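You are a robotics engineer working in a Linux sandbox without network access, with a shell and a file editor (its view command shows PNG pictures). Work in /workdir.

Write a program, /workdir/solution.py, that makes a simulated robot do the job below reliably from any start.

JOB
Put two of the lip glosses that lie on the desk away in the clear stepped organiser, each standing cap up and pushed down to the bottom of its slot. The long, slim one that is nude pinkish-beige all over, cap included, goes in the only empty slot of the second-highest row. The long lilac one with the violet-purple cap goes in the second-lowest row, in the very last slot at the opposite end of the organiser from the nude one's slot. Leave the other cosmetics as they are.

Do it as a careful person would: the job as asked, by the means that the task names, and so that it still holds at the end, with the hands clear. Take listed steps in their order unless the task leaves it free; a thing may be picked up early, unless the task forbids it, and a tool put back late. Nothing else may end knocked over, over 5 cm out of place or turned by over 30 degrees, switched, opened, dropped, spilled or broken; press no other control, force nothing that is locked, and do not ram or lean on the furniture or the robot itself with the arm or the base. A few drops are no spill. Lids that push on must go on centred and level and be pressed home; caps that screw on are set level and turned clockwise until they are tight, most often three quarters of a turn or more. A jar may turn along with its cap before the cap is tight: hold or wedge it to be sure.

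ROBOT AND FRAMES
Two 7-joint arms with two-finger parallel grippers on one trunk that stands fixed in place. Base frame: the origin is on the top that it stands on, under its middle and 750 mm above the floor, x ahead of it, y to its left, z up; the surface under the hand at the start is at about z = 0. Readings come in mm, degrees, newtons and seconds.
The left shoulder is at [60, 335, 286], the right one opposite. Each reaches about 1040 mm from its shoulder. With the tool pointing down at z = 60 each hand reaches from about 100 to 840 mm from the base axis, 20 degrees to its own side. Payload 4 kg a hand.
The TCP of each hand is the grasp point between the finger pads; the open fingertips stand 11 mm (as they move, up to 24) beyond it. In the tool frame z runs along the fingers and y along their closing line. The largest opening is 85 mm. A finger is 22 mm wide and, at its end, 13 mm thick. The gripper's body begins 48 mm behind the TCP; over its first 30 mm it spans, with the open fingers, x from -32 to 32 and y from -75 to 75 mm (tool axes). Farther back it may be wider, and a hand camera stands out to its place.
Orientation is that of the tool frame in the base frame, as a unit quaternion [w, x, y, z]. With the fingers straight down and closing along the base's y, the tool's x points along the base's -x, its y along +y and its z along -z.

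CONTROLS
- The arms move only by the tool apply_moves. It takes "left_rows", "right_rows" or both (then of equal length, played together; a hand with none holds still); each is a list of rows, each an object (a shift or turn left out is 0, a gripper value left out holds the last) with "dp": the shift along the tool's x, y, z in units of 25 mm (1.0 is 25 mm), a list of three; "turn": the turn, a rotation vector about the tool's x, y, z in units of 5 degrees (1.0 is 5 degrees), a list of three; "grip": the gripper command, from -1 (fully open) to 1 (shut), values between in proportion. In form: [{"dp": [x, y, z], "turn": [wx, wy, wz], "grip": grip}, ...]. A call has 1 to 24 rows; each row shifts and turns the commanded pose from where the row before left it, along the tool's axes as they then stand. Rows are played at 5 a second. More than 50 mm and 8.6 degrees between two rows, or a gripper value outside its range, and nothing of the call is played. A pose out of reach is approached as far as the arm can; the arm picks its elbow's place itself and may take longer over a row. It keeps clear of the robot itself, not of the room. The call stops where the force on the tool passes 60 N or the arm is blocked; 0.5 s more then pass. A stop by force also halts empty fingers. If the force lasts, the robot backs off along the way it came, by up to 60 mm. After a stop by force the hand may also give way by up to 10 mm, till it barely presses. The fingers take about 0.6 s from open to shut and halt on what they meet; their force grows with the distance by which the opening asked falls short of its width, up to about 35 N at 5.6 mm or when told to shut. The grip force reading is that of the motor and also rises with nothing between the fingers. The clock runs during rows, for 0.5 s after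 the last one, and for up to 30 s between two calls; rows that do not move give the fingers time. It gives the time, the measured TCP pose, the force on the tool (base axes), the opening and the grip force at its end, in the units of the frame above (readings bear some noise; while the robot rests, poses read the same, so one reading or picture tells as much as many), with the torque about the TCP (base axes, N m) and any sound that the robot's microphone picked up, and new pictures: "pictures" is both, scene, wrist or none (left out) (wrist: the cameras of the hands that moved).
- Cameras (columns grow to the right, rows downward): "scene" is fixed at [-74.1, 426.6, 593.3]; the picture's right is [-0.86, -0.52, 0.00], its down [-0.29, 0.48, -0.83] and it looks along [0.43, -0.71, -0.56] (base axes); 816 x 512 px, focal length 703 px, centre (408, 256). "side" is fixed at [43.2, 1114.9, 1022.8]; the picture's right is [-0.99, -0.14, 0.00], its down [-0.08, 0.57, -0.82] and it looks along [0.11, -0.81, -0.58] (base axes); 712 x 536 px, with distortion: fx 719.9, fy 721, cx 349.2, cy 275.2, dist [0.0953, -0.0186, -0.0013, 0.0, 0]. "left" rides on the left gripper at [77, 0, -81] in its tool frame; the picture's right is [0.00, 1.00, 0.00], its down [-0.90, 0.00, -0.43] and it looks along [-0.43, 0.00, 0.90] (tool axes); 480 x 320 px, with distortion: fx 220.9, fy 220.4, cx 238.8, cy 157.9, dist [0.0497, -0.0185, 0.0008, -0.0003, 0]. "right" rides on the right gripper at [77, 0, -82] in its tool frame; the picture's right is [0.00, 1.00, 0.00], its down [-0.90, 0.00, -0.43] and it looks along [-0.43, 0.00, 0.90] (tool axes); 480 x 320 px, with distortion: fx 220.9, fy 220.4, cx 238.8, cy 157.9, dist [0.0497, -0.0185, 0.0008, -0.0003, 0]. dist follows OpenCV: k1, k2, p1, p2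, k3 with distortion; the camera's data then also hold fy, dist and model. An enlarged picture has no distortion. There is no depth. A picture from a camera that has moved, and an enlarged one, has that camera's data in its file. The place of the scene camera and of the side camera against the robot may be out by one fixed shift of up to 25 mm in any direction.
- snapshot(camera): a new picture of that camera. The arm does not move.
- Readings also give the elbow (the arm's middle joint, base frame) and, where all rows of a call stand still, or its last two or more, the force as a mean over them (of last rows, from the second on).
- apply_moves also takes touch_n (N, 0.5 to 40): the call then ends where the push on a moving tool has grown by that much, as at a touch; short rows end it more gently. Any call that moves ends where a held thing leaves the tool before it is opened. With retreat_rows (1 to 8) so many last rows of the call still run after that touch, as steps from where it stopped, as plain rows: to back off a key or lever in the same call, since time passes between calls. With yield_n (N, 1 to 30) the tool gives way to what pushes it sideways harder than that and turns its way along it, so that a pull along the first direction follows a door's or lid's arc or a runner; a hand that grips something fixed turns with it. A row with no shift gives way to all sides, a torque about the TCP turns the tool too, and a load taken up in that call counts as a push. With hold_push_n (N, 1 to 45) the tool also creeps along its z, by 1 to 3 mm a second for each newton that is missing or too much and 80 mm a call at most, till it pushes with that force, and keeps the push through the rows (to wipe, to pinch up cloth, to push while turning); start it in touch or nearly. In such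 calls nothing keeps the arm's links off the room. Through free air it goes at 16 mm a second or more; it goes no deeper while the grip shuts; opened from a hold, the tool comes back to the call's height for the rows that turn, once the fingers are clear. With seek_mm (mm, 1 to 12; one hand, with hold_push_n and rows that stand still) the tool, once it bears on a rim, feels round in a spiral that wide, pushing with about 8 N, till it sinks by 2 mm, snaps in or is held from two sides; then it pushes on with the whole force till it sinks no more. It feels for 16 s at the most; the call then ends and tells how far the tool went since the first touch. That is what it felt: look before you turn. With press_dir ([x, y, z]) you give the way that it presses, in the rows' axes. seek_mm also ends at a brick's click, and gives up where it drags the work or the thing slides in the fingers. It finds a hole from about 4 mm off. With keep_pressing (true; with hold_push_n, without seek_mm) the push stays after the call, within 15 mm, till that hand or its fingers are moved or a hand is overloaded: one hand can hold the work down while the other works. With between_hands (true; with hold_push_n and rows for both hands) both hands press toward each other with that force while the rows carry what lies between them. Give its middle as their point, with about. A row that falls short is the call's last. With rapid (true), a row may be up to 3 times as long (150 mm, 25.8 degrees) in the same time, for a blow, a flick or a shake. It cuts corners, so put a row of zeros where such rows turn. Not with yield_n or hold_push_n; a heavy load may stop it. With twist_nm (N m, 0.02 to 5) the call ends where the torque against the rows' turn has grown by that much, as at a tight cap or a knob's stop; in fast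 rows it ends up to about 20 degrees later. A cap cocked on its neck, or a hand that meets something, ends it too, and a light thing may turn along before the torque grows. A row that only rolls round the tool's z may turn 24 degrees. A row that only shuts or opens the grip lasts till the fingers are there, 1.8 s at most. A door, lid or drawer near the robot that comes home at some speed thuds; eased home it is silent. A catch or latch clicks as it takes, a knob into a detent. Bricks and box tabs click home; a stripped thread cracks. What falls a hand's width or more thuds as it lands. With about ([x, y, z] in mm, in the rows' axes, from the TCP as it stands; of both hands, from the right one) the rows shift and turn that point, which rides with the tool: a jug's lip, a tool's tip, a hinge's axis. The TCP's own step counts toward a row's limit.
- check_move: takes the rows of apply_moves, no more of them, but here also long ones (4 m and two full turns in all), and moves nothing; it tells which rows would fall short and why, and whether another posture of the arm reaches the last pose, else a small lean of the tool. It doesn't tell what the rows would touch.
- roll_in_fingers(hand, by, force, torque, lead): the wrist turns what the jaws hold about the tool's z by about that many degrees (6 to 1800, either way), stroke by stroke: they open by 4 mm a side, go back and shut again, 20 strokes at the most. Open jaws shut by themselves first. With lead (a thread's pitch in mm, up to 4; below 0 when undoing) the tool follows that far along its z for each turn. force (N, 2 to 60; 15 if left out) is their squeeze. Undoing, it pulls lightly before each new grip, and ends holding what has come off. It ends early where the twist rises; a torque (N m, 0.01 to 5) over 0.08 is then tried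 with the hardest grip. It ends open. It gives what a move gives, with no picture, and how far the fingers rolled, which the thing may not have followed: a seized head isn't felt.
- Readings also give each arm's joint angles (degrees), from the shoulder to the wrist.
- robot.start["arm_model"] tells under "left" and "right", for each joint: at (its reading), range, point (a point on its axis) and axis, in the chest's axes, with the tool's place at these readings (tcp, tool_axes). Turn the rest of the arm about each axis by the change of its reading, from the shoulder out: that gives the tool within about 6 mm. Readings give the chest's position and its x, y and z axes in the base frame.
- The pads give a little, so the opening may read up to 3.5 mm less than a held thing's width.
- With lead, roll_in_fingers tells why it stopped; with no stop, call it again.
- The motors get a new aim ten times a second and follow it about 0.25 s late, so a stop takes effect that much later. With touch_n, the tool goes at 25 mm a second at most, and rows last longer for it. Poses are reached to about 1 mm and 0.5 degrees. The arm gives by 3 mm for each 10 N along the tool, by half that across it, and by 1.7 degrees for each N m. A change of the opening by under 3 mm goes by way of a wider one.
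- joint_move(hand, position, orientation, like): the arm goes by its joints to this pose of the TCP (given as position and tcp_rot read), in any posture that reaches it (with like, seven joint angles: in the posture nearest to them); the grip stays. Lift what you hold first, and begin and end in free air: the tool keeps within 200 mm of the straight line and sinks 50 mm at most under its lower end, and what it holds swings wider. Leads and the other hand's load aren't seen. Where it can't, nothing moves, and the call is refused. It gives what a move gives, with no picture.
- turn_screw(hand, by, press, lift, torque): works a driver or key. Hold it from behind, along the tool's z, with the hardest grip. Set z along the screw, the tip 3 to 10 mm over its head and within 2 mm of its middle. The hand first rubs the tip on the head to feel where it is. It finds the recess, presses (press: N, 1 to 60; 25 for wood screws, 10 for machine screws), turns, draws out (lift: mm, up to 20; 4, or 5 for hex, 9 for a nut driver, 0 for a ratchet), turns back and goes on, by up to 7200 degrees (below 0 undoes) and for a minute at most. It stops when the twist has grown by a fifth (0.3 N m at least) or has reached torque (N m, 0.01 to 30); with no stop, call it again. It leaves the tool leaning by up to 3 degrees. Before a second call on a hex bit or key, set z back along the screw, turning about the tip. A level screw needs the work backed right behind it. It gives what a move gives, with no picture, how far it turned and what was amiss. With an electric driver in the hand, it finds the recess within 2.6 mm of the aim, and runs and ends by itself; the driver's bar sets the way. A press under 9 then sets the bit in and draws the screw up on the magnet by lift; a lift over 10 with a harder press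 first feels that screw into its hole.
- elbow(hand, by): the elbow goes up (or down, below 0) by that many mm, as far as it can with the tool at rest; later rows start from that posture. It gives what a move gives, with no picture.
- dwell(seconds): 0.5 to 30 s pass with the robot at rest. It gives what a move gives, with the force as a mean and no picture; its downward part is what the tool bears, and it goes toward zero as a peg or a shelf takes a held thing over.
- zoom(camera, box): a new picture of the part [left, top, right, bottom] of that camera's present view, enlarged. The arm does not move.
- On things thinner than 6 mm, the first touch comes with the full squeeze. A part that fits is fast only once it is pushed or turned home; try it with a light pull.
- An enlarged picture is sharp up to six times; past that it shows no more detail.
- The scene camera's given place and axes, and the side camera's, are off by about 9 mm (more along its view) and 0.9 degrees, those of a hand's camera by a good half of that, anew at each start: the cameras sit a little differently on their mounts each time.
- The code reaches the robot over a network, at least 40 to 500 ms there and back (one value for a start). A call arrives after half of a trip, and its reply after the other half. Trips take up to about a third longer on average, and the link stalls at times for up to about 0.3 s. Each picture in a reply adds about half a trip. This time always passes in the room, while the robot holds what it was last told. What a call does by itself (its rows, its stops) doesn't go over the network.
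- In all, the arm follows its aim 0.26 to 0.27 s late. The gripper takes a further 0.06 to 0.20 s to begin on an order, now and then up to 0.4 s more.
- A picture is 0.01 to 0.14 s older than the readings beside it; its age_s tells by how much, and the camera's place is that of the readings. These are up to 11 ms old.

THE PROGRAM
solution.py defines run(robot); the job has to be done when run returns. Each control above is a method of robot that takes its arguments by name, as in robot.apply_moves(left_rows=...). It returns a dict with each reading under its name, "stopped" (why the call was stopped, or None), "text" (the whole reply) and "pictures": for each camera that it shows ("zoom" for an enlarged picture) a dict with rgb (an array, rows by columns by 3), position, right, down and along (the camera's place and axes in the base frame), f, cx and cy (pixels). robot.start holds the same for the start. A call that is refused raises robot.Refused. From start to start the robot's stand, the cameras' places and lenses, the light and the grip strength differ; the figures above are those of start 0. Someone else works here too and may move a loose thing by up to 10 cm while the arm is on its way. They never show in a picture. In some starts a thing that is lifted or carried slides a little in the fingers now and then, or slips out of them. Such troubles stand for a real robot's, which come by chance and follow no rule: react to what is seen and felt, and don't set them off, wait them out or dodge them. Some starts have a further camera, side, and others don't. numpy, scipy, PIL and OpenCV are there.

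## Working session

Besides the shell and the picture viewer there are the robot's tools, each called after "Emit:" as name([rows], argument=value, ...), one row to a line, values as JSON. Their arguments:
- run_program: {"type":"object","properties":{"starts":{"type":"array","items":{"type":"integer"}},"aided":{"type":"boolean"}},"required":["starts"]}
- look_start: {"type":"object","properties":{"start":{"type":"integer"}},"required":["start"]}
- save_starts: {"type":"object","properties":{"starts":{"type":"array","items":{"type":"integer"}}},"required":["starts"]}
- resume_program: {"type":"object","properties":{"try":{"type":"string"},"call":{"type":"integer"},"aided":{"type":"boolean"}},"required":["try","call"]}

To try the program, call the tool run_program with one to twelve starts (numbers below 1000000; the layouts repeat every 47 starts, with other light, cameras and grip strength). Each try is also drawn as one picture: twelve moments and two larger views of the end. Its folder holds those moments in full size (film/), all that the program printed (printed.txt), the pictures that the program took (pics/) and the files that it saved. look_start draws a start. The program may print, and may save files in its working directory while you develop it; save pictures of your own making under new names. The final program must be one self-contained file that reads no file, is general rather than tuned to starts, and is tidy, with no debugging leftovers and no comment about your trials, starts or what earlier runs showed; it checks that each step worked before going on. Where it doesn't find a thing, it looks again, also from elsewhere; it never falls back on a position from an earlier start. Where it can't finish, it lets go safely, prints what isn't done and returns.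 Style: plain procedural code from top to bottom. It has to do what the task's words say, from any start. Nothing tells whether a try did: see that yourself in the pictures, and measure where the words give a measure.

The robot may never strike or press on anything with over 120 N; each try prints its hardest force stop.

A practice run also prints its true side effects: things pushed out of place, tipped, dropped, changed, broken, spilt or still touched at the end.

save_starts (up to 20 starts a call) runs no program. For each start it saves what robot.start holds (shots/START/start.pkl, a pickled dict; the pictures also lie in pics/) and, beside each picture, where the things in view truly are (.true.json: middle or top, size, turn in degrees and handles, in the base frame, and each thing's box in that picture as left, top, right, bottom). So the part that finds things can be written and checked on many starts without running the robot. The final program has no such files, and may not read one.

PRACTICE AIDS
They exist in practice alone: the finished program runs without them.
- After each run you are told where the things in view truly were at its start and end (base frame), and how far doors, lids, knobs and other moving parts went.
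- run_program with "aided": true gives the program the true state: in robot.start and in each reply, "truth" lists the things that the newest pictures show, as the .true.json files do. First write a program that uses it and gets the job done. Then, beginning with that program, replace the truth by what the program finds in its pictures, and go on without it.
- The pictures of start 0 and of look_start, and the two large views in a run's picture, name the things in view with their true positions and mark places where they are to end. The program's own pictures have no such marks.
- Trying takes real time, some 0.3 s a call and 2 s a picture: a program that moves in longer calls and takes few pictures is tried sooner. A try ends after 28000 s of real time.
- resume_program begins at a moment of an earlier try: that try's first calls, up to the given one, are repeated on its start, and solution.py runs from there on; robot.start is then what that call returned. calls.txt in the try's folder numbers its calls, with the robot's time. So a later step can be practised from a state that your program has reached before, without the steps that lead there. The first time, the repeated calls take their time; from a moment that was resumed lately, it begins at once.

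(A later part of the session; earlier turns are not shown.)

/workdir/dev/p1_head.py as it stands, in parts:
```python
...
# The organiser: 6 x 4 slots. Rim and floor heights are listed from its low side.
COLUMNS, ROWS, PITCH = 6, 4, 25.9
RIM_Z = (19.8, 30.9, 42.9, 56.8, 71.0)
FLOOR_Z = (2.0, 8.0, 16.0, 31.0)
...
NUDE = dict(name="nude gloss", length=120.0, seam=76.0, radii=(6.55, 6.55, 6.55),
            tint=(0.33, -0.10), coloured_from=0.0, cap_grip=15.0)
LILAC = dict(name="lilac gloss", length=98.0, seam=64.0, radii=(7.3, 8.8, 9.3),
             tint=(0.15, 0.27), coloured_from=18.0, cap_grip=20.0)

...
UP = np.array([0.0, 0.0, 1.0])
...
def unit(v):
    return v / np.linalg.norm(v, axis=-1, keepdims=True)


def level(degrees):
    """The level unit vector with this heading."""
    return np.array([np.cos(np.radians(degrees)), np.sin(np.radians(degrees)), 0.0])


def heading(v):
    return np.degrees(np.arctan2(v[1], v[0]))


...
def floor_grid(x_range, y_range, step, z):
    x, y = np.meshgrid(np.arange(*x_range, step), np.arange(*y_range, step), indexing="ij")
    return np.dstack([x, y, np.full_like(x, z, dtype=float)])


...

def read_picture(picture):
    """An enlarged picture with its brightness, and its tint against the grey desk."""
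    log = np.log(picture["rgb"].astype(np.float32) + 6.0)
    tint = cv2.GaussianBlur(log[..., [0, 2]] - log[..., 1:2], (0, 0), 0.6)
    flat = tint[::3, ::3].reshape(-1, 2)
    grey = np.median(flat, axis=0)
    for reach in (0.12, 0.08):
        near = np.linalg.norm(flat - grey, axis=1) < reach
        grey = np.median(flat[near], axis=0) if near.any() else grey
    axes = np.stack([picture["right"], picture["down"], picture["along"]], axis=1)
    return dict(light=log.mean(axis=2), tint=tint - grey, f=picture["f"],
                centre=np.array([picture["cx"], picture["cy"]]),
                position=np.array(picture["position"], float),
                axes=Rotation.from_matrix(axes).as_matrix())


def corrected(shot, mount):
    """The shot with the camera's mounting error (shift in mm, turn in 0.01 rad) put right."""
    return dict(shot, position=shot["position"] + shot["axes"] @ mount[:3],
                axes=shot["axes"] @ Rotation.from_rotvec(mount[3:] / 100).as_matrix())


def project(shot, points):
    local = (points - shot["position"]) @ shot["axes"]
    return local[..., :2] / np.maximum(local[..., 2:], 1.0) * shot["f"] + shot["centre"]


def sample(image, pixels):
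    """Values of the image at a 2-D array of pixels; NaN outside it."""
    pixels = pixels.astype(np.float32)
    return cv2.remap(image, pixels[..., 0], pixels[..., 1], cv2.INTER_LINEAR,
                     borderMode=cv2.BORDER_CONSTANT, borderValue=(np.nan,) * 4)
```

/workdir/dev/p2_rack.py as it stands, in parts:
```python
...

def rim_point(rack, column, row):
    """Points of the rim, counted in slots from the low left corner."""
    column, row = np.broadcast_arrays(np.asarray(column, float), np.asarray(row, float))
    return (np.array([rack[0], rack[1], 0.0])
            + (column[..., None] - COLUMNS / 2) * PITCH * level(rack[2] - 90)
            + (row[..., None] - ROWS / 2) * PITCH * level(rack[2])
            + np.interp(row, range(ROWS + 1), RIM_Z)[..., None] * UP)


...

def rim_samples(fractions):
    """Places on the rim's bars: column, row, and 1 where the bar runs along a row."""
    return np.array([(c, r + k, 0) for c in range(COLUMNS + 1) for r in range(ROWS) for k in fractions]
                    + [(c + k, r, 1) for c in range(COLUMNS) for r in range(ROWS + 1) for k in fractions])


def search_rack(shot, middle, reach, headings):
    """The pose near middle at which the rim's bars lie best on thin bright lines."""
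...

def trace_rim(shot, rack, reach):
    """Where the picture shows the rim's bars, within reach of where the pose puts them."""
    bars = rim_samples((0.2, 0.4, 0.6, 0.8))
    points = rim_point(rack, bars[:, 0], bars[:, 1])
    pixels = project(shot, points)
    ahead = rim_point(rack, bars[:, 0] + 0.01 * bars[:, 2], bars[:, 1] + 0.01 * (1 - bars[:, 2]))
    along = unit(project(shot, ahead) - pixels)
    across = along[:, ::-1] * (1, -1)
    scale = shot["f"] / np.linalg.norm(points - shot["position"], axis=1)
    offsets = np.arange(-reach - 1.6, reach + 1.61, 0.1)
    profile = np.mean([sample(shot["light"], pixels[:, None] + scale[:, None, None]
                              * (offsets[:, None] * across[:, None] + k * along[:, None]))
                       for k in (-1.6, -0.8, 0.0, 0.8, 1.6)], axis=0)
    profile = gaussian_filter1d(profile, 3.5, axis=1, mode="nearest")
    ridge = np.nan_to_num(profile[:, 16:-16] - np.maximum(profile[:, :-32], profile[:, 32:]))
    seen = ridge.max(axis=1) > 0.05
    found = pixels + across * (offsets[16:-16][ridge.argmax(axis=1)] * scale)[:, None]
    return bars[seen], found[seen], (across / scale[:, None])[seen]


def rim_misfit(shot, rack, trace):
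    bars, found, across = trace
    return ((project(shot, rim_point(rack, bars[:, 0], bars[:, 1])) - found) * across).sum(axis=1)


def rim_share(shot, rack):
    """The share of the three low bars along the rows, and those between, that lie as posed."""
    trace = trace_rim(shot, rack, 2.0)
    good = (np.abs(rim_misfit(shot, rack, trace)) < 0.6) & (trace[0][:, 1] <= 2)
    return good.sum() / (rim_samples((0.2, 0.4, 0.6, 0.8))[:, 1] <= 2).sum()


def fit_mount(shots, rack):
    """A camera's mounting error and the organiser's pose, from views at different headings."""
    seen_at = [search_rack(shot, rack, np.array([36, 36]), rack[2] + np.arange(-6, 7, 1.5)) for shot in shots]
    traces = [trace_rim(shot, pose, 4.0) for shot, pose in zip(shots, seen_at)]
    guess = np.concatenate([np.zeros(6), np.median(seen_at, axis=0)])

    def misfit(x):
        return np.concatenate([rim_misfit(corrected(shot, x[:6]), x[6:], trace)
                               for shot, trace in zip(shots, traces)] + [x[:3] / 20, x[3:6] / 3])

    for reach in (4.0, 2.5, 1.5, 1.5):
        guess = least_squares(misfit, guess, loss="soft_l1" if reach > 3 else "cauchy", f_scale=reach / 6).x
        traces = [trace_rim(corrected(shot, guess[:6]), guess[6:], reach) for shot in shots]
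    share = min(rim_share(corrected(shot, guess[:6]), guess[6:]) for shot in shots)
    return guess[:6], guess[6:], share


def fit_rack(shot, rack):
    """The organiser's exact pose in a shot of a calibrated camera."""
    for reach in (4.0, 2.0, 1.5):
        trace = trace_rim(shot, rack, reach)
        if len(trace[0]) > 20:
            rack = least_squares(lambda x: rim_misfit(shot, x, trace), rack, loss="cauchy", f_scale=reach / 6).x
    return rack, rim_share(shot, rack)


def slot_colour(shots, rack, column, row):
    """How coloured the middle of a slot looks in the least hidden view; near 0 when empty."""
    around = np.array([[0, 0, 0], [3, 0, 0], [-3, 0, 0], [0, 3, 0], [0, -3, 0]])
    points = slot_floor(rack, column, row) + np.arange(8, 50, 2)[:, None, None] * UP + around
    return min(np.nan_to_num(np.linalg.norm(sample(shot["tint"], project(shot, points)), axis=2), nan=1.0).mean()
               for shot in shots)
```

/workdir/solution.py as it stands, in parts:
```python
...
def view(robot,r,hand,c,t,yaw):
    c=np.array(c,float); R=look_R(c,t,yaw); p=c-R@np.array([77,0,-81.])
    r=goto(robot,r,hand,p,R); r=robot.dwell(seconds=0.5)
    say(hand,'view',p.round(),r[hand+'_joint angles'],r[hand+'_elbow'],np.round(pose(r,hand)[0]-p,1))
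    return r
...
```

```bash
cd /workdir; cat > dev/t_rack2.py <<'E'
import pickle,time,sys
exec(open('dev/p1_head.py').read()+open('dev/p2_rack.py').read())
np.set_printoptions(precision=2,suppress=True,linewidth=150)
for s,dy in [(1,100),(6,0),(8,50),(10,100),(24,0),(26,50)]:
    o=pickle.load(open(f'runs/006_start{s}/out.pkl','rb'))
    S={k:read_picture(v['pictures']['zoom']) for k,v in o.items() if k!='truth'}
    true=np.array([388.3,dy-64.7,0.55])
    for k in ['L0','L1','L2','R0','R1','R2']:
        sh=S[k]
        r=search_rack(sh,true,np.array([45,45]),np.arange(-6,7,1.5))
        tr=trace_rim(sh,r,4.)
        m=np.zeros(6)
        for reach in (4,2.5,1.5,1.5):
            m=least_squares(lambda x: rim_misfit(corrected(sh,x),true,tr),m,loss='soft_l1' if reach>3 else 'cauchy',f_scale=reach/6).x
            tr=trace_rim(corrected(sh,m),true,reach)
        print(s,k,'seen',r-true,'mount',m,'med',np.median(abs(rim_misfit(corrected(sh,m),true,tr))).round(3),rim_share(corrected(sh,m),true).round(2))
E
python3 dev/t_rack2.py
```

```text
1 L0 seen [25.5  -7.5  -0.55] mount [  5.17 -16.67  -7.11   2.43   0.7    0.4 ] med 0.2 0.8
1 L1 seen [34.5  -1.5  -0.55] mount [29.25 -6.77 -1.77 -1.71  1.24  0.41] med 0.1 0.78
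1 L2 seen [-4.5  -7.5   0.95] mount [  5.72   5.1  -10.54   0.32   0.64   0.5 ] med 0.1 0.98
1 R0 seen [-1.5  -1.5  -0.55] mount [ 3.29  2.13 -0.27  0.23 -0.67  0.17] med 0.1 1.0
1 R1 seen [ 0.   -1.5  -0.55] mount [ 0.86 -0.33 -0.61 -0.84 -0.29  0.11] med 0.1 0.94
1 R2 seen [-1.5  -1.5  -0.55] mount [ 1.57 -1.1  -1.17 -0.78 -0.15  0.22] med 0.1 0.98
6 L0 seen [ 4.5   4.5  -0.55] mount [ -1.34  -1.89 -11.17   0.76  -0.94   0.29] med 0.1 1.0
6 L1 seen [24.   10.5   0.95] mount [ 16.63 -17.64  -2.78  -1.85   1.59   0.92] med 0.1 0.78
6 L2 seen [33.   -1.5  -0.55] mount [  2.01 -32.12  -3.07  -0.11  -2.74   0.11] med 0.1 0.74
6 R0 seen [-1.5  -1.5  -0.55] mount [ 3.11  3.21  2.98  0.49 -0.43  0.63] med 0.1 1.0
6 R1 seen [ 0.   -1.5   0.95] mount [ 1.38  0.69  2.26 -0.29 -0.26  0.52] med 0.0 0.94
6 R2 seen [-1.5  -1.5   0.95] mount [ 1.49  0.16  2.11 -0.51  0.06  0.83] med 0.1 0.98
8 L0 seen [ 1.5  -1.5  -0.55] mount [ 2.9   2.97  0.58  1.32 -0.71  0.21] med 0.1 1.0
8 L1 seen [ 1.5   1.5  -0.55] mount [ 2.04 -0.14  0.09  0.46 -0.32  0.19] med 0.1 0.95
8 L2 seen [ 0.   -1.5   0.95] mount [ 2.44  0.44  0.38  0.33 -0.58  0.34] med 0.1 0.98
8 R0 seen [-6.    0.   -0.55] mount [-1.53  5.85  2.41  0.08  0.76 -0.38] med 0.1 1.0
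8 R1 seen [ 0.   -6.   -0.55] mount [-2.65  2.06  1.82 -1.23  1.14 -0.46] med 0.1 0.91
8 R2 seen [-6.    1.5  -0.55] mount [-2.82  1.89  1.77 -1.24  1.03 -0.18] med 0.1 0.95
10 L0 seen [-4.5   4.5  -0.55] mount [-1.68  7.41  5.9   1.14 -0.89 -0.36] med 0.1 1.0
10 L1 seen [-4.5  -3.   -0.55] mount [-3.28  4.1   4.97  0.15 -0.3  -0.27] med 0.1 0.91
10 L2 seen [-3.    6.   -0.55] mount [-2.43  4.22  5.31  0.01 -0.68 -0.27] med 0.1 0.95
10 R0 seen [ 4.5  -1.5  -0.55] mount [ 2.94  0.71  4.26  1.95 -0.42  0.57] med 0.1 1.0
10 R1 seen [ 3.    4.5  -0.55] mount [ 1.21 -3.06  3.92  0.61  0.19  0.7 ] med 0.1 0.97
10 R2 seen [ 4.5  -3.   -0.55] mount [ 2.28 -4.09  3.39  0.34 -0.21  0.7 ] med 0.1 1.0
24 L0 seen [-4.5  -1.5  -0.55] mount [ 1.55  7.73 -3.09  1.16  0.02  0.04] med 0.1 1.0
24 L1 seen [ 0.   -4.5  -0.55] mount [-0.72  5.7  -3.49  0.18  0.57  0.  ] med 0.0 0.91
24 L2 seen [-4.5  -1.5   0.95] mount [-0.21  3.69 -4.41 -0.12  0.58  0.26] med 0.1 0.96
24 R0 seen [-1.5   0.    0.95] mount [ 1.1   4.91 -1.16  0.88 -0.32  0.83] med 0.1 1.0
24 R1 seen [-1.5  -3.    0.95] mount [-0.33  2.38 -1.87 -0.11 -0.15  0.71] med 0.1 0.94
24 R2 seen [-1.5   0.    0.95] mount [-0.91  1.5  -1.91 -0.33  0.27  1.05] med 0.1 0.97
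26 L0 seen [-1.5   6.    0.95] mount [-3.23  1.24 -1.79  0.12 -0.75  0.85] med 0.1 1.0
26 L1 seen [-6.    0.    0.95] mount [-3.27 -2.09 -2.33 -0.84 -0.71  0.73] med 0.0 0.92
26 L2 seen [0.   6.   0.95] mount [-3.71 -2.21 -1.87 -1.06 -0.6   1.05] med 0.1 0.98
26 R0 seen [31.5   6.    0.95] mount [ -6.28 -19.11 -12.71   3.13   0.19   1.42] med 0.1 0.8
26 R1 seen [22.5   6.    0.95] mount [ 17.61 -12.25  -6.81  -1.55   1.     1.81] med 0.1 0.77
26 R2 seen [30.    1.5   0.95] mount [ -1.75 -27.79  -6.24   0.04  -2.18   1.36] med 0.1 0.71
```

```bash
cd /workdir; cat > dev/t_rack3.py <<'E'
import pickle,time,sys
exec(open('dev/p1_head.py').read()+open('dev/p2_rack.py').read())
np.set_printoptions(precision=2,suppress=True,linewidth=150)
D=[]
for s,dy in [(1,100),(6,0),(8,50),(10,100),(24,0),(26,50)]:
    o=pickle.load(open(f'runs/006_start{s}/out.pkl','rb'))
    S={k:read_picture(v['pictures']['zoom']) for k,v in o.items() if k!='truth'}
    true=np.array([388.3,dy-64.7,0.55])
    for h,ks in (('L',['L0','L1','L2','nude','survey2']),('R',['R0','R1','R2'])):
        V=[]
        for k in ks:
            sh=S[k]
            r=search_rack(sh,true,np.array([10,10]),np.arange(-1.5,2,1.5))
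            tr=trace_rim(sh,r,4.); m=np.zeros(6)
            for reach in (4,2.5,1.5,1.5):
                m=least_squares(lambda x: np.r_[rim_misfit(corrected(sh,x),true,tr),x[:3]/20,x[3:]/3],m,loss='soft_l1' if reach>3 else 'cauchy',f_scale=reach/6).x
                tr=trace_rim(corrected(sh,m),true,reach)
            if rim_share(corrected(sh,m),true)>.85 or k=='nude': V.append((k,sh,tr))
        D.append((s,h,true,V))
def setdims(g):
    global PITCH,RIM_Z
    PITCH=g[0]; RIM_Z=g[1:6]
for mode in ('dims','dims+f','fixedrack'):
    def res(x,split=False):
        setdims(x); out=[]
        for i,(s,h,true,V) in enumerate(D):
            y=x[6+12*i:18+12*i]
            out.append(np.r_[y[9:12]*(0.01 if mode!='dims' else 1e3), y[6:9]*(30 if mode=='fixedrack' else 0)])
            for k,sh,tr in V:
                sh=corrected(dict(sh,f=sh['f']*(1+y[9]/100),centre=sh['centre']+y[10:12]*sh['f']/221),y[:6])
                out.append(rim_misfit(sh,true+y[6:9],tr))
        return np.concatenate(out)
    x=np.r_[25.9,19.8,30.9,42.9,56.8,71,np.zeros(12*len(D))]
    x=least_squares(res,x,loss='soft_l1',f_scale=.3,max_nfev=25,x_scale='jac').x
    print(mode,x[:6],np.median(abs(res(x))).round(3))
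    for i,d in enumerate(D): print('  ',d[0],d[1],len(d[3]),x[6+12*i:18+12*i])
E
python3 dev/t_rack3.py
```

```text
dims [25.84 19.27 30.16 42.32 56.25 70.23] 0.097
   1 L 5 [ 3.24  5.74 -8.62  0.65  1.01  0.05 -0.58 -1.38  0.2   0.   -0.   -0.  ]
   1 R 3 [ 0.56 -0.3   0.45 -0.41 -0.09  0.49 -0.4  -1.04 -0.19 -0.   -0.   -0.  ]
   6 L 5 [ -3.52  -5.21 -10.63   0.1   -0.29  -0.11  -1.33  -0.36   0.25   0.    -0.    -0.  ]
   6 R 3 [ 1.19  0.48  3.59 -0.12  0.08  0.68 -0.79 -0.39 -0.02 -0.   -0.   -0.  ]
   8 L 5 [ 2.56 -0.24  1.45  0.31 -0.37 -0.06 -0.24  0.67  0.19 -0.    0.   -0.  ]
   8 R 3 [-0.39  3.5   3.26 -0.7   0.33  1.26  0.18  0.09 -1.01 -0.   -0.    0.  ]
   10 L 5 [-2.15  4.1   6.55  0.09 -0.58 -0.38 -0.12  0.42  0.05  0.   -0.    0.  ]
   10 R 3 [ 1.25 -2.8   4.99  0.78  0.17 -0.22  0.07 -0.05  0.49 -0.    0.   -0.  ]
   24 L 5 [-1.19  3.71 -2.38 -0.13  0.72 -0.11 -0.   -0.8   0.12 -0.   -0.    0.  ]
   24 R 3 [-0.44  1.15 -0.41 -0.26  0.01  1.22 -0.36 -0.52 -0.21 -0.   -0.   -0.  ]
   26 L 5 [-3.44 -1.76 -0.71 -0.8  -0.51  0.4  -0.19  0.44  0.27  0.   -0.   -0.  ]
   26 R 3 [ -3.62   0.95 -13.77   0.58  -0.75   2.83  -0.54  -0.27  -0.89  -0.    -0.     0.  ]
dims+f [25.86 19.37 30.32 42.49 56.38 70.29] 0.091
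   1 L 5 [  3.07   6.23 -10.93   1.31   0.46   0.06  -0.55  -1.4    0.18   0.66  -1.33  -1.2 ]
   1 R 3 [ 1.53 -0.46  3.22  0.19 -0.94  1.5  -0.43 -1.06 -0.81 -1.07 -1.14 -1.47]
   6 L 5 [ -3.95  -5.83 -12.46   0.35  -0.58   0.05  -1.31  -0.41   0.17   0.51  -0.93  -1.03]
   6 R 3 [ 3.01  1.52  7.89  0.62 -0.87  2.68 -0.8  -0.43 -1.24 -1.63 -0.64 -0.88]
   8 L 5 [ 2.48  0.11  1.91  0.85 -0.34 -0.07 -0.22  0.66  0.19 -0.26  0.02 -0.97]
   8 R 3 [ 0.47  4.75  9.65  0.09 -0.08  2.78  0.12  0.09 -1.94 -2.37 -0.18 -0.81]
   10 L 5 [-2.32  4.54  6.81  0.69 -0.81 -0.37 -0.11  0.41  0.04 -0.2  -0.63 -1.06]
   10 R 3 [ 1.47 -3.4   9.57  1.5   0.   -0.16  0.04 -0.06  0.45 -1.74 -0.2  -2.05]
   24 L 5 [-1.68  4.4  -1.96  0.34  0.65 -0.16  0.01 -0.8   0.14 -0.24 -0.51 -0.59]
   24 R 3 [-0.27  1.47  2.73  0.68 -0.47  1.83 -0.37 -0.54 -0.59 -1.19 -0.93 -1.89]
   26 L 5 [-3.96 -2.18 -0.94 -0.21 -0.64  0.58 -0.19  0.38  0.18 -0.03 -0.64 -1.65]
   26 R 3 [-0.87  4.53 -9.95  1.95 -2.29  6.87 -0.51 -0.22 -3.35 -1.41 -1.3  -0.33]
fixedrack [25.87 19.38 30.3  42.43 56.31 70.16] 0.108
   1 L 5 [  2.73   6.13 -11.23   1.37   0.46   0.22  -0.47  -1.34   0.07   0.76  -1.57  -1.45]
   1 R 3 [ 0.88 -1.14  0.65  0.08 -0.23  0.17 -0.29 -0.94 -0.   -0.15 -0.1  -1.84]
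   6 L 5 [ -3.95  -5.95 -13.79   0.42  -0.71   0.09  -1.23  -0.35   0.12   0.95  -1.24  -1.34]
   6 R 3 [ 2.03  0.31  6.19  0.41  0.1   0.64 -0.7  -0.27 -0.   -1.02  0.64 -1.42]
   8 L 5 [ 2.24 -0.45  1.13  0.99 -0.53  0.1  -0.16  0.52  0.06 -0.01 -0.53 -1.72]
   8 R 3 [-2.2   2.42 12.9  -0.27  0.95 -0.41  0.01  0.01 -0.   -3.54 -0.14 -1.75]
   10 L 5 [-2.41  4.34  6.44  0.73 -0.93 -0.32 -0.03  0.3   0.   -0.08 -0.91 -1.31]
   10 R 3 [ 2.21 -3.08 10.33  1.55 -0.15  0.59  0.   -0.    0.   -2.04 -0.04 -1.87]
   24 L 5 [-1.8   4.08 -2.36  0.41  0.64 -0.06  0.   -0.74  0.06 -0.12 -0.66 -0.99]
   24 R 3 [-0.36  0.87  0.19  0.63  0.13  0.87 -0.25 -0.4  -0.   -0.29  0.28 -2.32]
   26 L 5 [-4.26 -2.8  -1.85 -0.04 -0.85  0.78 -0.12  0.24  0.04  0.26 -1.27 -2.5 ]
   26 R 3 [ -5.2    1.06 -10.01   1.34   0.03   1.37  -0.47  -0.18  -0.    -1.34   0.55  -1.7 ]
```

```bash
cd /workdir; python3 - <<'E'
s=open('dev/p1_head.py').read()
s=s.replace("6, 4, 25.9","6, 4, 25.85").replace("(19.8, 30.9, 42.9, 56.8, 71.0)","(19.3, 30.2, 42.3, 56.2, 70.2)")
open('dev/p1_head.py','w').write(s)
s=open('dev/p2_rack.py').read()
a=s.index('def rim_samples'); b=s.index('def trace_rim')
s=s[:a]+'''def rim_samples(fractions, rows):
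    """Places on the rim's bars of the lowest rows: column, row, and 1 on a bar along a row."""
    return np.array([(c, r + k, 0) for c in range(COLUMNS + 1) for r in range(rows) for k in fractions]
                    + [(c + k, r, 1) for c in range(COLUMNS) for r in range(rows + 1) for k in fractions])


def rack_candidates(shot, middle, reach, headings):
    """Poses near middle at which the rim of the two open rows lies on thin bright lines."""
    step, border = 1.5, 66
    span = np.array(reach) + border * step
    bars = rim_samples((0.25, 0.5, 0.75), 2)
    smooth = cv2.GaussianBlur(shot["light"], (0, 0), shot["f"] / 500)
    curvature = {}
    for row in np.unique(bars[:, 1]):
        grid = floor_grid((middle[0] - span[0], middle[0] + span[0]),
                          (middle[1] - span[1], middle[1] + span[1]), step,
                          np.interp(row, range(ROWS + 1), RIM_Z))
        light = sample(smooth, project(shot, grid))
        curvature[row] = [np.nan_to_num(gaussian_filter(light, 1.0, order=order))
                          for order in ((2, 0), (1, 1), (0, 2))]
    size = np.array(grid.shape[:2]) - 2 * border
    best, best_heading = np.zeros(size), np.zeros(size)
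    for angle in headings:
        c, s = level(angle)[:2]
        offsets = np.round(rim_point((0, 0, angle), bars[:, 0], bars[:, 1])[:, :2] / step).astype(int) + border
        score = np.zeros(size, np.float32)
        for row, (xx, xy, yy) in curvature.items():
            along_heading = c * c * xx + 2 * c * s * xy + s * s * yy
            along_rows = xx + yy - along_heading
            across, along = (along_heading, along_rows) if row % 1 == 0 else (along_rows, along_heading)
            line = np.clip(-across - np.abs(along), 0, 0.015)
            for i, j in offsets[bars[:, 1] == row]:
                score += line[i:i + size[0], j:j + size[1]]
        best_heading[score > best] = angle
        best = np.maximum(best, score)
    poses = []
    for _ in range(4):
        i, j = np.unravel_index(best.argmax(), best.shape)
        poses.append(np.append(grid[i + border, j + border, :2], best_heading[i, j]))
        best[max(i - 8, 0):i + 9, max(j - 8, 0):j + 9] = 0
    return poses


'''+s[b:]
s=s.replace("bars = rim_samples((0.2, 0.4, 0.6, 0.8))\n    points","bars = rim_samples(BAR_PLACES, ROWS)\n    points")
a=s.index('def rim_share'); b=s.index('def slot_colour')
s=s[:a]+'''def rim_share(shot, rack):
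    """The share of the two open rows' rim that the picture shows where the pose puts it."""
    trace = trace_rim(shot, rack, 2.0)
    good = (np.abs(rim_misfit(shot, rack, trace)) < 0.6) & (trace[0][:, 1] <= 2)
    return good.sum() / len(rim_samples(BAR_PLACES, 2))


def fit_rim(shots, rack, traces, free_mount):
    """Refine the organiser's pose, and the camera's mounting error if it is free, on the rim."""
    stiffness = np.array([0.05] * 3 + [0.5] * 3) if free_mount else np.full(6, 100.0)
    x = np.concatenate([np.zeros(6), rack])

    def misfit(x):
        return np.concatenate([rim_misfit(corrected(shot, x[:6]), x[6:], trace)
                               for shot, trace in zip(shots, traces)] + [x[:6] * stiffness, (x[6:] - rack) / 100])

    for reach in (4.0, 2.5, 1.5, 1.5):
        x = least_squares(misfit, x, loss="soft_l1" if reach > 3 else "cauchy", f_scale=reach / 6, max_nfev=30).x
        traces = [trace_rim(corrected(shot, x[:6]), x[6:], reach) for shot in shots]
    return x[:6], x[6:], min(rim_share(corrected(shot, x[:6]), x[6:]) for shot in shots)


def find_rack(shot, middle, reach, headings, free_mount):
    """The best pose of the organiser in one shot, the rim's share, and the rim as traced."""
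    fits = [fit_rim([shot], pose, [trace_rim(shot, pose, 4.0)], free_mount)
            for pose in rack_candidates(shot, middle, reach, headings)]
    mount, rack, share = max(fits, key=lambda fit: fit[2])
    return rack, share, trace_rim(corrected(shot, mount), rack, 1.5)


'''+s[b:]
s=s.replace("def rim_point(","BAR_PLACES = (0.2, 0.4, 0.6, 0.8)\n\n\ndef rim_point(",1)
open('dev/p2_rack.py','w').write(s)
E
cat > dev/t_rack.py <<'E'
import pickle,time,sys
exec(open('dev/p1_head.py').read()+open('dev/p2_rack.py').read())
np.set_printoptions(precision=2,suppress=True,linewidth=150)
CAL={}
for s,dy in [(1,100),(6,0),(8,50),(10,100),(24,0),(26,50)]:
    true=np.array([388.3,dy-64.7,0.55])
    o=pickle.load(open(f'runs/006_start{s}/out.pkl','rb'))
    S={k:read_picture(v['pictures']['zoom']) for k,v in o.items() if k!='truth'}
    t=time.time(); rack,sh,_=find_rack(S['survey'],(370,0),(150,220),np.arange(-180,180,3),True); t1=time.time()-t
    print(s,'coarse',rack-true,round(sh,2),round(t1,1))
    for h,ks in (('L',['L0','L1','L2','survey2']),('R',['R0','R1','R2'])):
        t=time.time()
        F=[find_rack(S[k],rack,(45,45),rack[2]+np.arange(-6,7,2),True) for k in ks]
        m,r,sh=fit_rim([S[k] for k in ks],rack,[f[2] for f in F],True)
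        print('  ',h,np.array([f[1] for f in F]),m,r-true,round(sh,2),round(time.time()-t,1))
        CAL[s,h]=(m,r)
    m,r=CAL[s,'L']
    print('   colour',np.array([slot_colour([corrected(S['L'+str(i)],m) for i in range(3)],r,c,2) for c in range(6)]))
pickle.dump(CAL,open('dev/cal6.pkl','wb'))
E
python3 dev/t_rack.py
```

```text
1 coarse [-10.72  -2.47   0.15] 0.46 2.3
   L [1.   0.93 0.98 0.89] [ 3.06  6.04 -8.82  0.73  1.07  0.07] [-0.57 -1.36  0.2 ] 0.9 1.1
   R [1.   0.94 0.98] [ 1.08 -0.75  0.34 -0.56 -0.26  0.53] [-0.41 -1.05 -0.22] 0.94 0.7
   colour [0.1  0.09 0.12 0.1  0.18 0.01]
6 coarse [ 6.01  7.63 -0.09] 0.87 2.1
   L [1. 1. 1. 1.] [ -3.88  -5.9  -10.82  -0.11  -0.17   0.03] [-1.36 -0.38  0.18] 1.0 1.2
   R [1.   0.94 0.98] [ 2.79  1.28  3.49  0.14 -0.49  2.05] [-0.75 -0.43 -0.86] 0.94 0.8
   colour [0.09 0.1  0.14 0.11 0.22 0.01]
8 coarse [ 0.33  1.84 -0.04] 0.8 2.6
   L [1.   0.95 0.98 1.  ] [ 2.55 -0.41  1.43  0.25 -0.35  0.07] [-0.21  0.66  0.1 ] 0.95 1.1
   R [1.   0.91 0.95] [ 0.31  5.08  3.19 -0.16  0.06  2.49] [ 0.17  0.07 -1.78] 0.91 0.8
   colour [0.1  0.11 0.16 0.13 0.24 0.01]
10 coarse [-8.26  5.29 -0.25] 0.64 2.5
   L [1.   0.91 0.95 0.99] [-2.34  4.23  6.42  0.13 -0.51 -0.27] [-0.13  0.43 -0.  ] 0.91 1.0
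   R [1.   0.97 1.  ] [ 1.54 -3.08  4.91  0.68  0.07 -0.04] [ 0.07 -0.07  0.39] 0.97 0.8
   colour [0.1  0.12 0.11 0.1  0.17 0.01]
24 coarse [-2.13 -1.33  0.15] 0.42 3.0
   L [1.   0.91 0.96 0.86] [-1.21  4.75 -2.48  0.21  0.71 -0.31] [ 0.01 -0.85  0.23] 0.85 1.1
   R [1.   0.94 0.97] [-0.58  1.19 -0.5  -0.25  0.06  1.11] [-0.38 -0.54 -0.15] 0.94 0.9
   colour [0.08 0.1  0.1  0.09 0.15 0.01]
26 coarse [-0.72 10.6   0.31] 0.57 2.4
   L [1.   0.92 0.98 0.99] [-3.75 -2.11 -0.88 -0.9  -0.41  0.45] [-0.23  0.42  0.26] 0.92 1.1
   R [1.   0.99 0.86] [ -0.77   4.12 -13.87   1.62  -1.71   6.2 ] [-0.48 -0.22 -2.95] 0.99 0.9
   colour [0.09 0.1  0.12 0.12 0.24 0.01]
```

```bash
cd /workdir; cat > dev/t_col.py <<'E'
import pickle,time,sys
exec(open('dev/p1_head.py').read()+open('dev/p2_rack.py').read())
np.set_printoptions(precision=2,suppress=True,linewidth=170)
from PIL import Image
CAL=pickle.load(open('dev/cal6.pkl','rb'))
L={'nude':((326,22),(438,34.5),7),'lilbody':((263.5,-18),(267,21),8),'lilcap':((267.5,27),(270,54),9),'lilfoot':((262,-38),(262.5,-30),8),'coral':((302,-43),(299.5,3),7),'blush':((340,99),(380,101),9),'grey':((319,-80),(319,-42),8),'pale':((278,-105),(274,-72),9),'gold':((298.5,12),(296,44),7)}
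W=Image.new('RGB',(1440,960))
for n,(s,dy) in enumerate([(1,100),(6,0),(8,50),(10,100),(24,0),(26,50)]):
    o=pickle.load(open(f'runs/006_start{s}/out.pkl','rb'))
    m,r=CAL[s,'L']
    for k in ('survey','nude','lilac'):
        sh=corrected(read_picture(o[k]['pictures']['zoom']),m); out=''
        for nm,(a,b,z) in L.items():
            P=np.linspace(np.r_[a,z],np.r_[b,z],30)+[0,dy,0]
            P=P[:,None]+np.cross(unit(P[-1]-P[0]),UP)*np.linspace(-3,3,5)[:,None]
            v=sample(sh['tint'],project(sh,P)).reshape(-1,2)
            if np.isfinite(v).mean()>.8: out+=f' {nm} {np.nanmedian(v,0)}'
        print(s,k,out)
        if k=='survey':
            t=sh['tint']; im=np.dstack([t[...,0]-(t.sum(2))/3,-t.sum(2)/3,t[...,1]-t.sum(2)/3])*350+128
            W.paste(Image.fromarray(np.clip(im,0,255).astype(np.uint8)).crop((60,40,420,280)).resize((720,480)),(n%2*720,n//2*480))
W.crop((0,0,1440,960)).save('pics/m.png')
E
python3 dev/t_col.py
```

```text
1 survey  nude [ 0.23 -0.07] lilbody [0.05 0.25] lilcap [0.05 0.26] lilfoot [0.08 0.06] coral [ 0.51 -0.04] blush [0.12 0.06] grey [0.01 0.08] pale [0.11 0.07] gold [ 0.1  -0.12]
1 nude  nude [ 0.23 -0.08] lilbody [0.03 0.25] lilcap [0.04 0.26] lilfoot [0.05 0.09] coral [ 0.54 -0.05] blush [0.12 0.07] gold [ 0.08 -0.13]
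1 lilac  lilbody [0.05 0.24] lilcap [0.06 0.25] lilfoot [0.07 0.07] coral [ 0.57 -0.07] grey [0.01 0.08] pale [0.11 0.05] gold [ 0.1  -0.15]
6 survey  nude [ 0.24 -0.08] lilbody [0.05 0.23] lilcap [0.05 0.25] lilfoot [0.06 0.07] coral [ 0.5  -0.06] blush [0.13 0.04] grey [0.02 0.07] pale [0.1  0.05] gold [ 0.09 -0.11]
6 nude  nude [ 0.22 -0.08] lilbody [0.02 0.26] lilcap [0.03 0.27] coral [ 0.52 -0.04] blush [0.11 0.08] gold [ 0.06 -0.1 ]
6 lilac  lilbody [0.06 0.23] lilcap [0.07 0.25] lilfoot [0.08 0.05] coral [ 0.58 -0.08] grey [0.03 0.05] pale [0.12 0.04] gold [ 0.1  -0.14]
8 survey  nude [ 0.25 -0.09] lilbody [0.05 0.24] lilcap [0.05 0.25] lilfoot [0.07 0.06] coral [ 0.55 -0.06] blush [0.13 0.05] grey [0.02 0.07] pale [0.1  0.05] gold [ 0.09 -0.09]
8 nude  nude [ 0.23 -0.07] lilbody [0.02 0.26] lilcap [0.03 0.27] coral [ 0.54 -0.04] blush [0.11 0.07] gold [ 0.06 -0.09]
8 lilac  lilbody [0.05 0.23] lilcap [0.06 0.25] lilfoot [0.07 0.03] coral [ 0.6  -0.08] grey [0.02 0.06] pale [0.11 0.04] gold [ 0.08 -0.11]
10 survey  nude [ 0.22 -0.05] lilbody [0.06 0.24] lilcap [0.06 0.26] lilfoot [0.08 0.06] coral [ 0.55 -0.04] blush [0.11 0.05] grey [-0.    0.09] pale [0.09 0.07] gold [ 0.08 -0.08]
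10 nude  nude [ 0.23 -0.07] coral [ 0.58 -0.05] blush [0.12 0.05] gold [ 0.06 -0.1 ]
10 lilac  lilbody [0.05 0.23] lilcap [0.06 0.25] lilfoot [0.07 0.04] coral [ 0.6  -0.06] grey [0.   0.08] pale [0.1  0.06] gold [ 0.08 -0.11]
24 survey  nude [ 0.23 -0.06] lilbody [0.05 0.23] lilcap [0.05 0.25] lilfoot [0.07 0.07] coral [ 0.51 -0.05] blush [0.12 0.04] grey [-0.    0.08] pale [0.09 0.04] gold [ 0.09 -0.1 ]
24 nude  nude [ 0.23 -0.07] lilbody [0.04 0.23] lilcap [0.05 0.25] coral [ 0.57 -0.06] blush [0.12 0.05] gold [ 0.09 -0.12]
24 lilac  lilbody [0.05 0.23] lilcap [0.06 0.25] lilfoot [0.07 0.06] coral [ 0.6  -0.06] grey [0.01 0.07] pale [0.1  0.04] gold [ 0.1  -0.12]
26 survey  nude [ 0.23 -0.06] lilbody [0.05 0.25] lilcap [0.06 0.27] lilfoot [0.07 0.05] coral [ 0.54 -0.05] blush [0.12 0.06] grey [0.   0.09] pale [0.1  0.07] gold [ 0.1  -0.12]
26 nude  nude [ 0.23 -0.07] coral [ 0.57 -0.07] blush [0.12 0.06] gold [ 0.1  -0.14]
26 lilac  lilbody [0.06 0.24] lilcap [0.07 0.25] lilfoot [0.08 0.03] coral [ 0.61 -0.07] grey [0.01 0.07] pale [0.11 0.06] gold [ 0.11 -0.14]
```

View /workdir/pics/m.png

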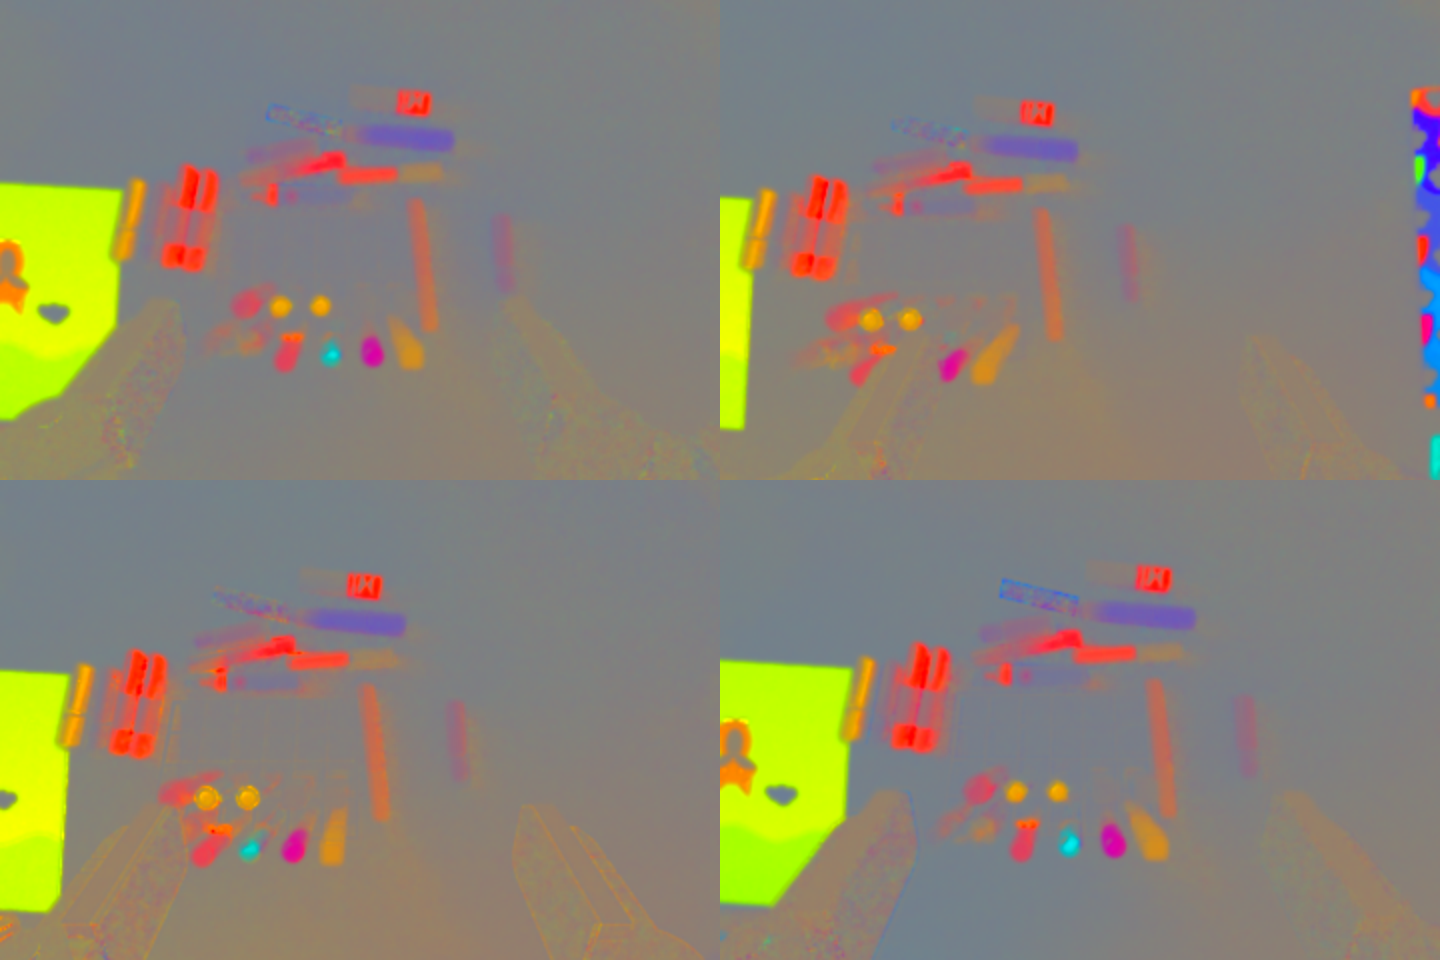

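```bash
cd /workdir; python3 - <<'E'
s=open('dev/p1_head.py').read()
s=s.replace("tint=(0.33, -0.10)","tint=(0.23, -0.07)").replace("tint=(0.15, 0.27)","tint=(0.05, 0.25)")
a=s.index('def read_picture'); b=s.index('def corrected')
s=s[:a]+'''def read_picture(picture, grey=(0.0, 0.0)):
    """An enlarged picture as a "shot": log brightness, tint against grey, and the camera."""
    log = np.log(picture["rgb"].astype(np.float32) + 6.0)
    tint = cv2.GaussianBlur(log[..., [0, 2]] - log[..., 1:2], (0, 0), 0.6)
    axes = np.stack([picture["right"], picture["down"], picture["along"]], axis=1)
    return dict(light=log.mean(axis=2), tint=tint - np.float32(grey), f=picture["f"],
                centre=np.array([picture["cx"], picture["cy"]]),
                position=np.array(picture["position"], float),
                axes=Rotation.from_matrix(axes).as_matrix())


def commonest_tint(shots):
    tints = np.concatenate([shot["tint"][::3, ::3].reshape(-1, 2) for shot in shots])
    tint = np.median(tints, axis=0)
    for reach in (0.15, 0.08):
        near = np.linalg.norm(tints - tint, axis=1) < reach
        tint = np.median(tints[near], axis=0) if near.any() else tint
    return tint


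'''+s[b:]
open('dev/p1_head.py','w').write(s)
E
cat > dev/p3_gloss.py <<'E'
# ---------------------------------------------------------------- the glosses
# A gloss's pose is the middle of its foot and the unit axis from there to the cap.

def radius_at(gloss, along):
    return np.interp(along, (0, gloss["seam"], gloss["length"]), gloss["radii"])


def likeness(shot, gloss):
    """Per pixel, 0 to 1: how near its tint is to the gloss's."""
    return np.exp(-((shot["tint"] - np.float32(gloss["tint"])) ** 2).sum(axis=2) / (2 * 0.085 ** 2))


def lying_candidates(shot, gloss, x_range, y_range):
    """Bars of the gloss's colour and size on the desk, best first: middle and direction."""
    step, radius = 1.5, gloss["radii"][1]
    half = (gloss["length"] - gloss["coloured_from"]) / 2
    grid = floor_grid(x_range, y_range, step, radius)
    like = np.nan_to_num(sample(cv2.blur(likeness(shot, gloss), (2, 2), anchor=(0, 0)), project(shot, grid) - 0.5))
    offsets = floor_grid((-75, 76), (-75, 76), step, 0.0)
    best, best_heading = np.zeros(like.shape), np.zeros(like.shape)
    for angle in range(0, 180, 4):
        along, across = np.abs(offsets @ level(angle)), np.abs(offsets @ level(angle + 90))
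        inside = (along < half) & (across < 0.7 * radius)
        beside = (along < half) & (across > radius + 3) & (across < radius + 8)
        beyond = (along > half + 2) & (along < half + 12) & (across < 0.7 * radius)
        kernel = inside / inside.sum() - 0.8 * beside / beside.sum() - 0.2 * beyond / beyond.sum()
        score = cv2.filter2D(like, -1, kernel.astype(np.float32), borderType=cv2.BORDER_CONSTANT)
        best_heading[score > best] = angle
        best = np.maximum(best, score)
    found = []
    while best.max() > 0.3 and len(found) < 3:
        i, j = np.unravel_index(best.argmax(), best.shape)
        found.append((grid[i, j], level(best_heading[i, j])))
        best[np.linalg.norm(grid - grid[i, j], axis=2) < half] = 0
    return found


def facing(shot, foot, axis):
    """Unit vectors square to the axis: toward the camera, and across the view."""
    offset = shot["position"] - foot
    toward = unit(offset - (offset @ axis) * axis)
    return toward, np.cross(axis, toward)


def trace_middle(shot, gloss, foot, axis, stations, reach):
    """The gloss's middle line in the picture: stations seen, their pixels, mm per pixel across."""
    across = facing(shot, foot, axis)[1]
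    offsets = np.arange(-reach - 16, reach + 16.01, 0.2)
    centres = foot + stations[:, None] * axis
    points = centres[:, None] + offsets[:, None] * across
    like, light = (np.mean([sample(image, project(shot, points + k * axis)) for k in (-1.5, 0, 1.5)], axis=0)
                   for image in (likeness(shot, gloss), shot["light"]))
    like = np.nan_to_num(like)
    edge = np.abs(np.nan_to_num(gaussian_filter1d(light, 1.5, axis=1, order=1))) * 5
    shifts = np.flatnonzero(np.abs(offsets) <= reach)
    seen, found = [], []
    for n, radius in enumerate(radius_at(gloss, stations)):
        r = int(round(radius / 0.2))
        total = np.concatenate([[0], np.cumsum(like[n])])
        inside = (total[shifts + r + 1] - total[shifts - r]) / (2 * r + 1)
        around = (total[shifts + r + 16] - total[shifts - r - 15] - inside * (2 * r + 1)) / 30
        sides = np.minimum(edge[n, shifts - r], 0.3) + np.minimum(edge[n, shifts + r], 0.3)
        best = (inside - 0.7 * around + 0.25 * sides).argmax()
        if inside[best] - 0.7 * around[best] > 0.25:
            seen.append(n)
            found.append(points[n, shifts[best]])
    if not seen:
        return stations[:0], np.zeros((0, 2)), np.zeros((0, 2))
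    pixels = project(shot, np.array(found))
    normal = unit(project(shot, np.array(found) + axis) - pixels)[:, ::-1] * (1, -1)
    per_mm = ((project(shot, np.array(found) + across) - pixels) * normal).sum(axis=1)
    return stations[seen], pixels, normal / per_mm[:, None]


def trace_seam(shot, gloss, foot, axis, reach):
    """The thin dark ring under the cap: its pixel, mm per pixel along the axis, and its depth."""
    toward, across = facing(shot, foot, axis)
    angles = np.radians(np.arange(-40, 41, 5))[:, None]
    ring = gloss["radii"][1] * (np.cos(angles) * toward + np.sin(angles) * across)
    stations = gloss["seam"] + np.arange(-reach - 1.5, reach + 1.51, 0.1)
    points = foot + stations[:, None, None] * axis + ring
    profile = gaussian_filter1d(np.median(sample(shot["light"], project(shot, points)), axis=1), 2.0)
    like = sample(likeness(shot, gloss), project(shot, points)).mean(axis=1)
    depth = np.nan_to_num((np.minimum(profile[:-30], profile[30:]) - profile[15:-15])
                          * (np.minimum(like[:-30], like[30:]) > 0.25))
    point = points[15 + depth.argmax(), len(angles) // 2]
    pixel = project(shot, point)
    step = project(shot, point + axis) - pixel
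    return pixel, step / (step @ step), depth.max()


def fit_gloss(shots, gloss, foot, axis, expect, reach, hidden=(0, 0)):
    """Fit a pose to the shots. expect(foot, axis) gives the misfits of what is known beforehand.

    Returns foot, axis, the share of the body seen as fitted, and the depth of the seam.
    """
    stations = np.arange(gloss["coloured_from"] + 5, gloss["length"] - 3, 4.0)
    stations = stations[(stations < hidden[0]) | (stations > hidden[1])]
    first_foot, first_axis = foot, axis
    sideways = np.array(facing(shots[0], foot, axis))

    def pose(x):
        return first_foot + x[:3], unit(first_axis + x[3:] @ sideways / 100)

    def misfits(x):
        foot, axis = pose(x)
        lines = [((project(shot, foot + at[:, None] * axis) - pixels) * per_pixel).sum(axis=1)
                 for shot, (at, pixels, per_pixel) in zip(shots, middles)]
        rings = [3 * (project(shot, foot + gloss["seam"] * axis + gloss["radii"][1] * facing(shot, foot, axis)[0])
                      - pixel) @ per_pixel for shot, (pixel, per_pixel, depth) in seams if depth > 0.04]
        return np.concatenate(lines), np.concatenate([rings, expect(foot, axis), x / 100])

    def all_misfits(x):
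        lines, others = misfits(x)
        return np.concatenate([lines / (1 + (lines / softness) ** 2) ** 0.35, others])

    x, seams = np.zeros(5), []
    for stage, width in enumerate((reach, 4.0, 2.0)):
        softness = width / 3
        middles = [trace_middle(shot, gloss, *pose(x), stations, width) for shot in shots]
        if stage > 0:
            seams = [(shot, trace_seam(shot, gloss, *pose(x), reach)) for shot in shots]
        x = least_squares(all_misfits, x, max_nfev=40).x
    share = (np.abs(misfits(x)[0]) < 1.0).sum() / (len(stations) * len(shots))
    return *pose(x), share, max(trace[2] for _, trace in seams)


def fit_lying(shot, gloss, middle, direction):
    """The pose of a gloss on the desk, its cap's end told by the seam; None if it is not one."""
    def on_desk(foot, axis):
        return 5 * np.array([foot[2] - gloss["radii"][0], foot[2] + gloss["length"] * axis[2] - gloss["radii"][2]])

    to_middle = (gloss["length"] + gloss["coloured_from"]) / 2
    fits = [fit_gloss([shot], gloss, middle - to_middle * axis, axis, on_desk, 7.0) for axis in (direction, -direction)]
    foot, axis, share, seam = max(fits, key=lambda fit: fit[3])
    return (foot, axis) if share > 0.6 and seam > 0.06 else None


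E
cat > dev/t_gloss.py <<'E'
import pickle,time,sys
exec(open('dev/p1_head.py').read()+open('dev/p2_rack.py').read()+open('dev/p3_gloss.py').read())
np.set_printoptions(precision=2,suppress=True,linewidth=170)
from PIL import Image
CAL=pickle.load(open('dev/cal6.pkl','rb'))
W=Image.new('RGB',(1500,1120))
for n,(s,dy) in enumerate([(1,100),(6,0),(8,50),(10,100),(24,0),(26,50)]):
    o=pickle.load(open(f'runs/006_start{s}/out.pkl','rb'))
    m,r=CAL[s,'L']
    grey=commonest_tint([read_picture(o[k]['pictures']['zoom']) for k in ('L0','L1','L2','survey2')])
    S={k:corrected(read_picture(o[k]['pictures']['zoom'],grey),m) for k in ('survey','nude','lilac')}
    for q,(k,g) in enumerate((('nude',NUDE),('lilac',LILAC))):
        t=time.time()
        c=lying_candidates(S['survey'],g,(100,600),(-300,420))
        c2=lying_candidates(S[k],g,(150,500),(-100,250))
        f=fit_lying(S[k],g,*c2[0])
        tm=(g["length"] + g["coloured_from"]) / 2
        print(s,k,len(c),c[0][0]-[0,dy,0],len(c2),'foot',f[0]-[0,dy,0],round(heading(f[1]),1),np.array([fit_gloss([S[k]],g,c2[0][0]-tm*a,a,lambda f,a:[5*(f[2]-7),500*a[2]],7.)[2:] for a in (c2[0][1],-c2[0][1])]).ravel(),round(time.time()-t,1))
        if n<6:
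            mid=f[0]+f[1]*g['length']/2; ax=level(heading(f[1])); ac=np.cross(UP,ax)
            G=floor_grid((-35,35),(-93.75,93.75),.25,0); P=mid+G[...,:1]*ac+G[...,1:2]*ax
            l=sample(S[k]['light'],project(S[k],P))
            gx=lambda sg: np.hypot(gaussian_filter(l,sg,order=(1,0)),gaussian_filter(l,sg,order=(0,1)))*4
            e=np.nan_to_num(gx(1.6)-1.0*gx(6))
            base=np.nan_to_num(np.exp(l)*1.5)
            im=np.dstack([base]*3); im[e>0.04]=(255,255,0); im[e>0.08]=(255,0,0)
            if n in (0,2,3,4): W.paste(Image.fromarray(np.clip(im,0,255).astype(np.uint8)),(q*750,[0,0,1,2,3][n]*280))
W.save('pics/m.png')
E
python3 dev/t_gloss.py
```

```text
1 nude 2 [380.5   27.5    6.55] 3 foot [320.68  19.77   6.55] 6.5 [1.   0.18 1.   0.01] 3.2
1 lilac 3 [266.5  14.    8.8] 3 foot [261.46 -43.41   7.3 ] 84.8 [1.   0.35 1.   0.01] 2.9
6 nude 3 [380.5   28.5    6.55] 3 foot [319.95  20.66   6.55] 6.6 [1.   0.29 1.   0.01] 2.4
6 lilac 3 [265.   13.5   8.8] 3 foot [260.84 -42.63   7.3 ] 84.7 [1.   0.47 1.   0.01] 2.2
8 nude 3 [382.    29.5    6.55] 3 foot [321.14  22.01   6.55] 6.4 [1.   0.43 1.   0.01] 2.4
8 lilac 3 [266.5  14.5   8.8] 3 foot [261.74 -41.29   7.3 ] 84.6 [1.   0.66 1.   0.01] 2.1
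10 nude 3 [382.    29.     6.55] 2 foot [321.34  21.53   6.55] 6.5 [1.   0.32 1.   0.01] 2.2
10 lilac 3 [268.   15.5   8.8] 3 foot [262.59 -41.4    7.3 ] 84.9 [1.   0.54 0.89 0.  ] 2.2
24 nude 3 [382.    28.5    6.55] 3 foot [321.58  20.36   6.55] 6.6 [1.   0.24 1.   0.01] 2.2
24 lilac 3 [266.5  13.5   8.8] 3 foot [262.18 -43.05   7.3 ] 84.8 [1.   0.37 1.   0.01] 2.3
26 nude 3 [380.5   29.5    6.55] 3 foot [320.99  21.39   6.55] 6.7 [1.   0.29 1.   0.01] 2.7
26 lilac 3 [266.5  14.5   8.8] 3 foot [261.91 -41.71   7.3 ] 84.6 [1.   0.46 1.   0.01] 2.3
```

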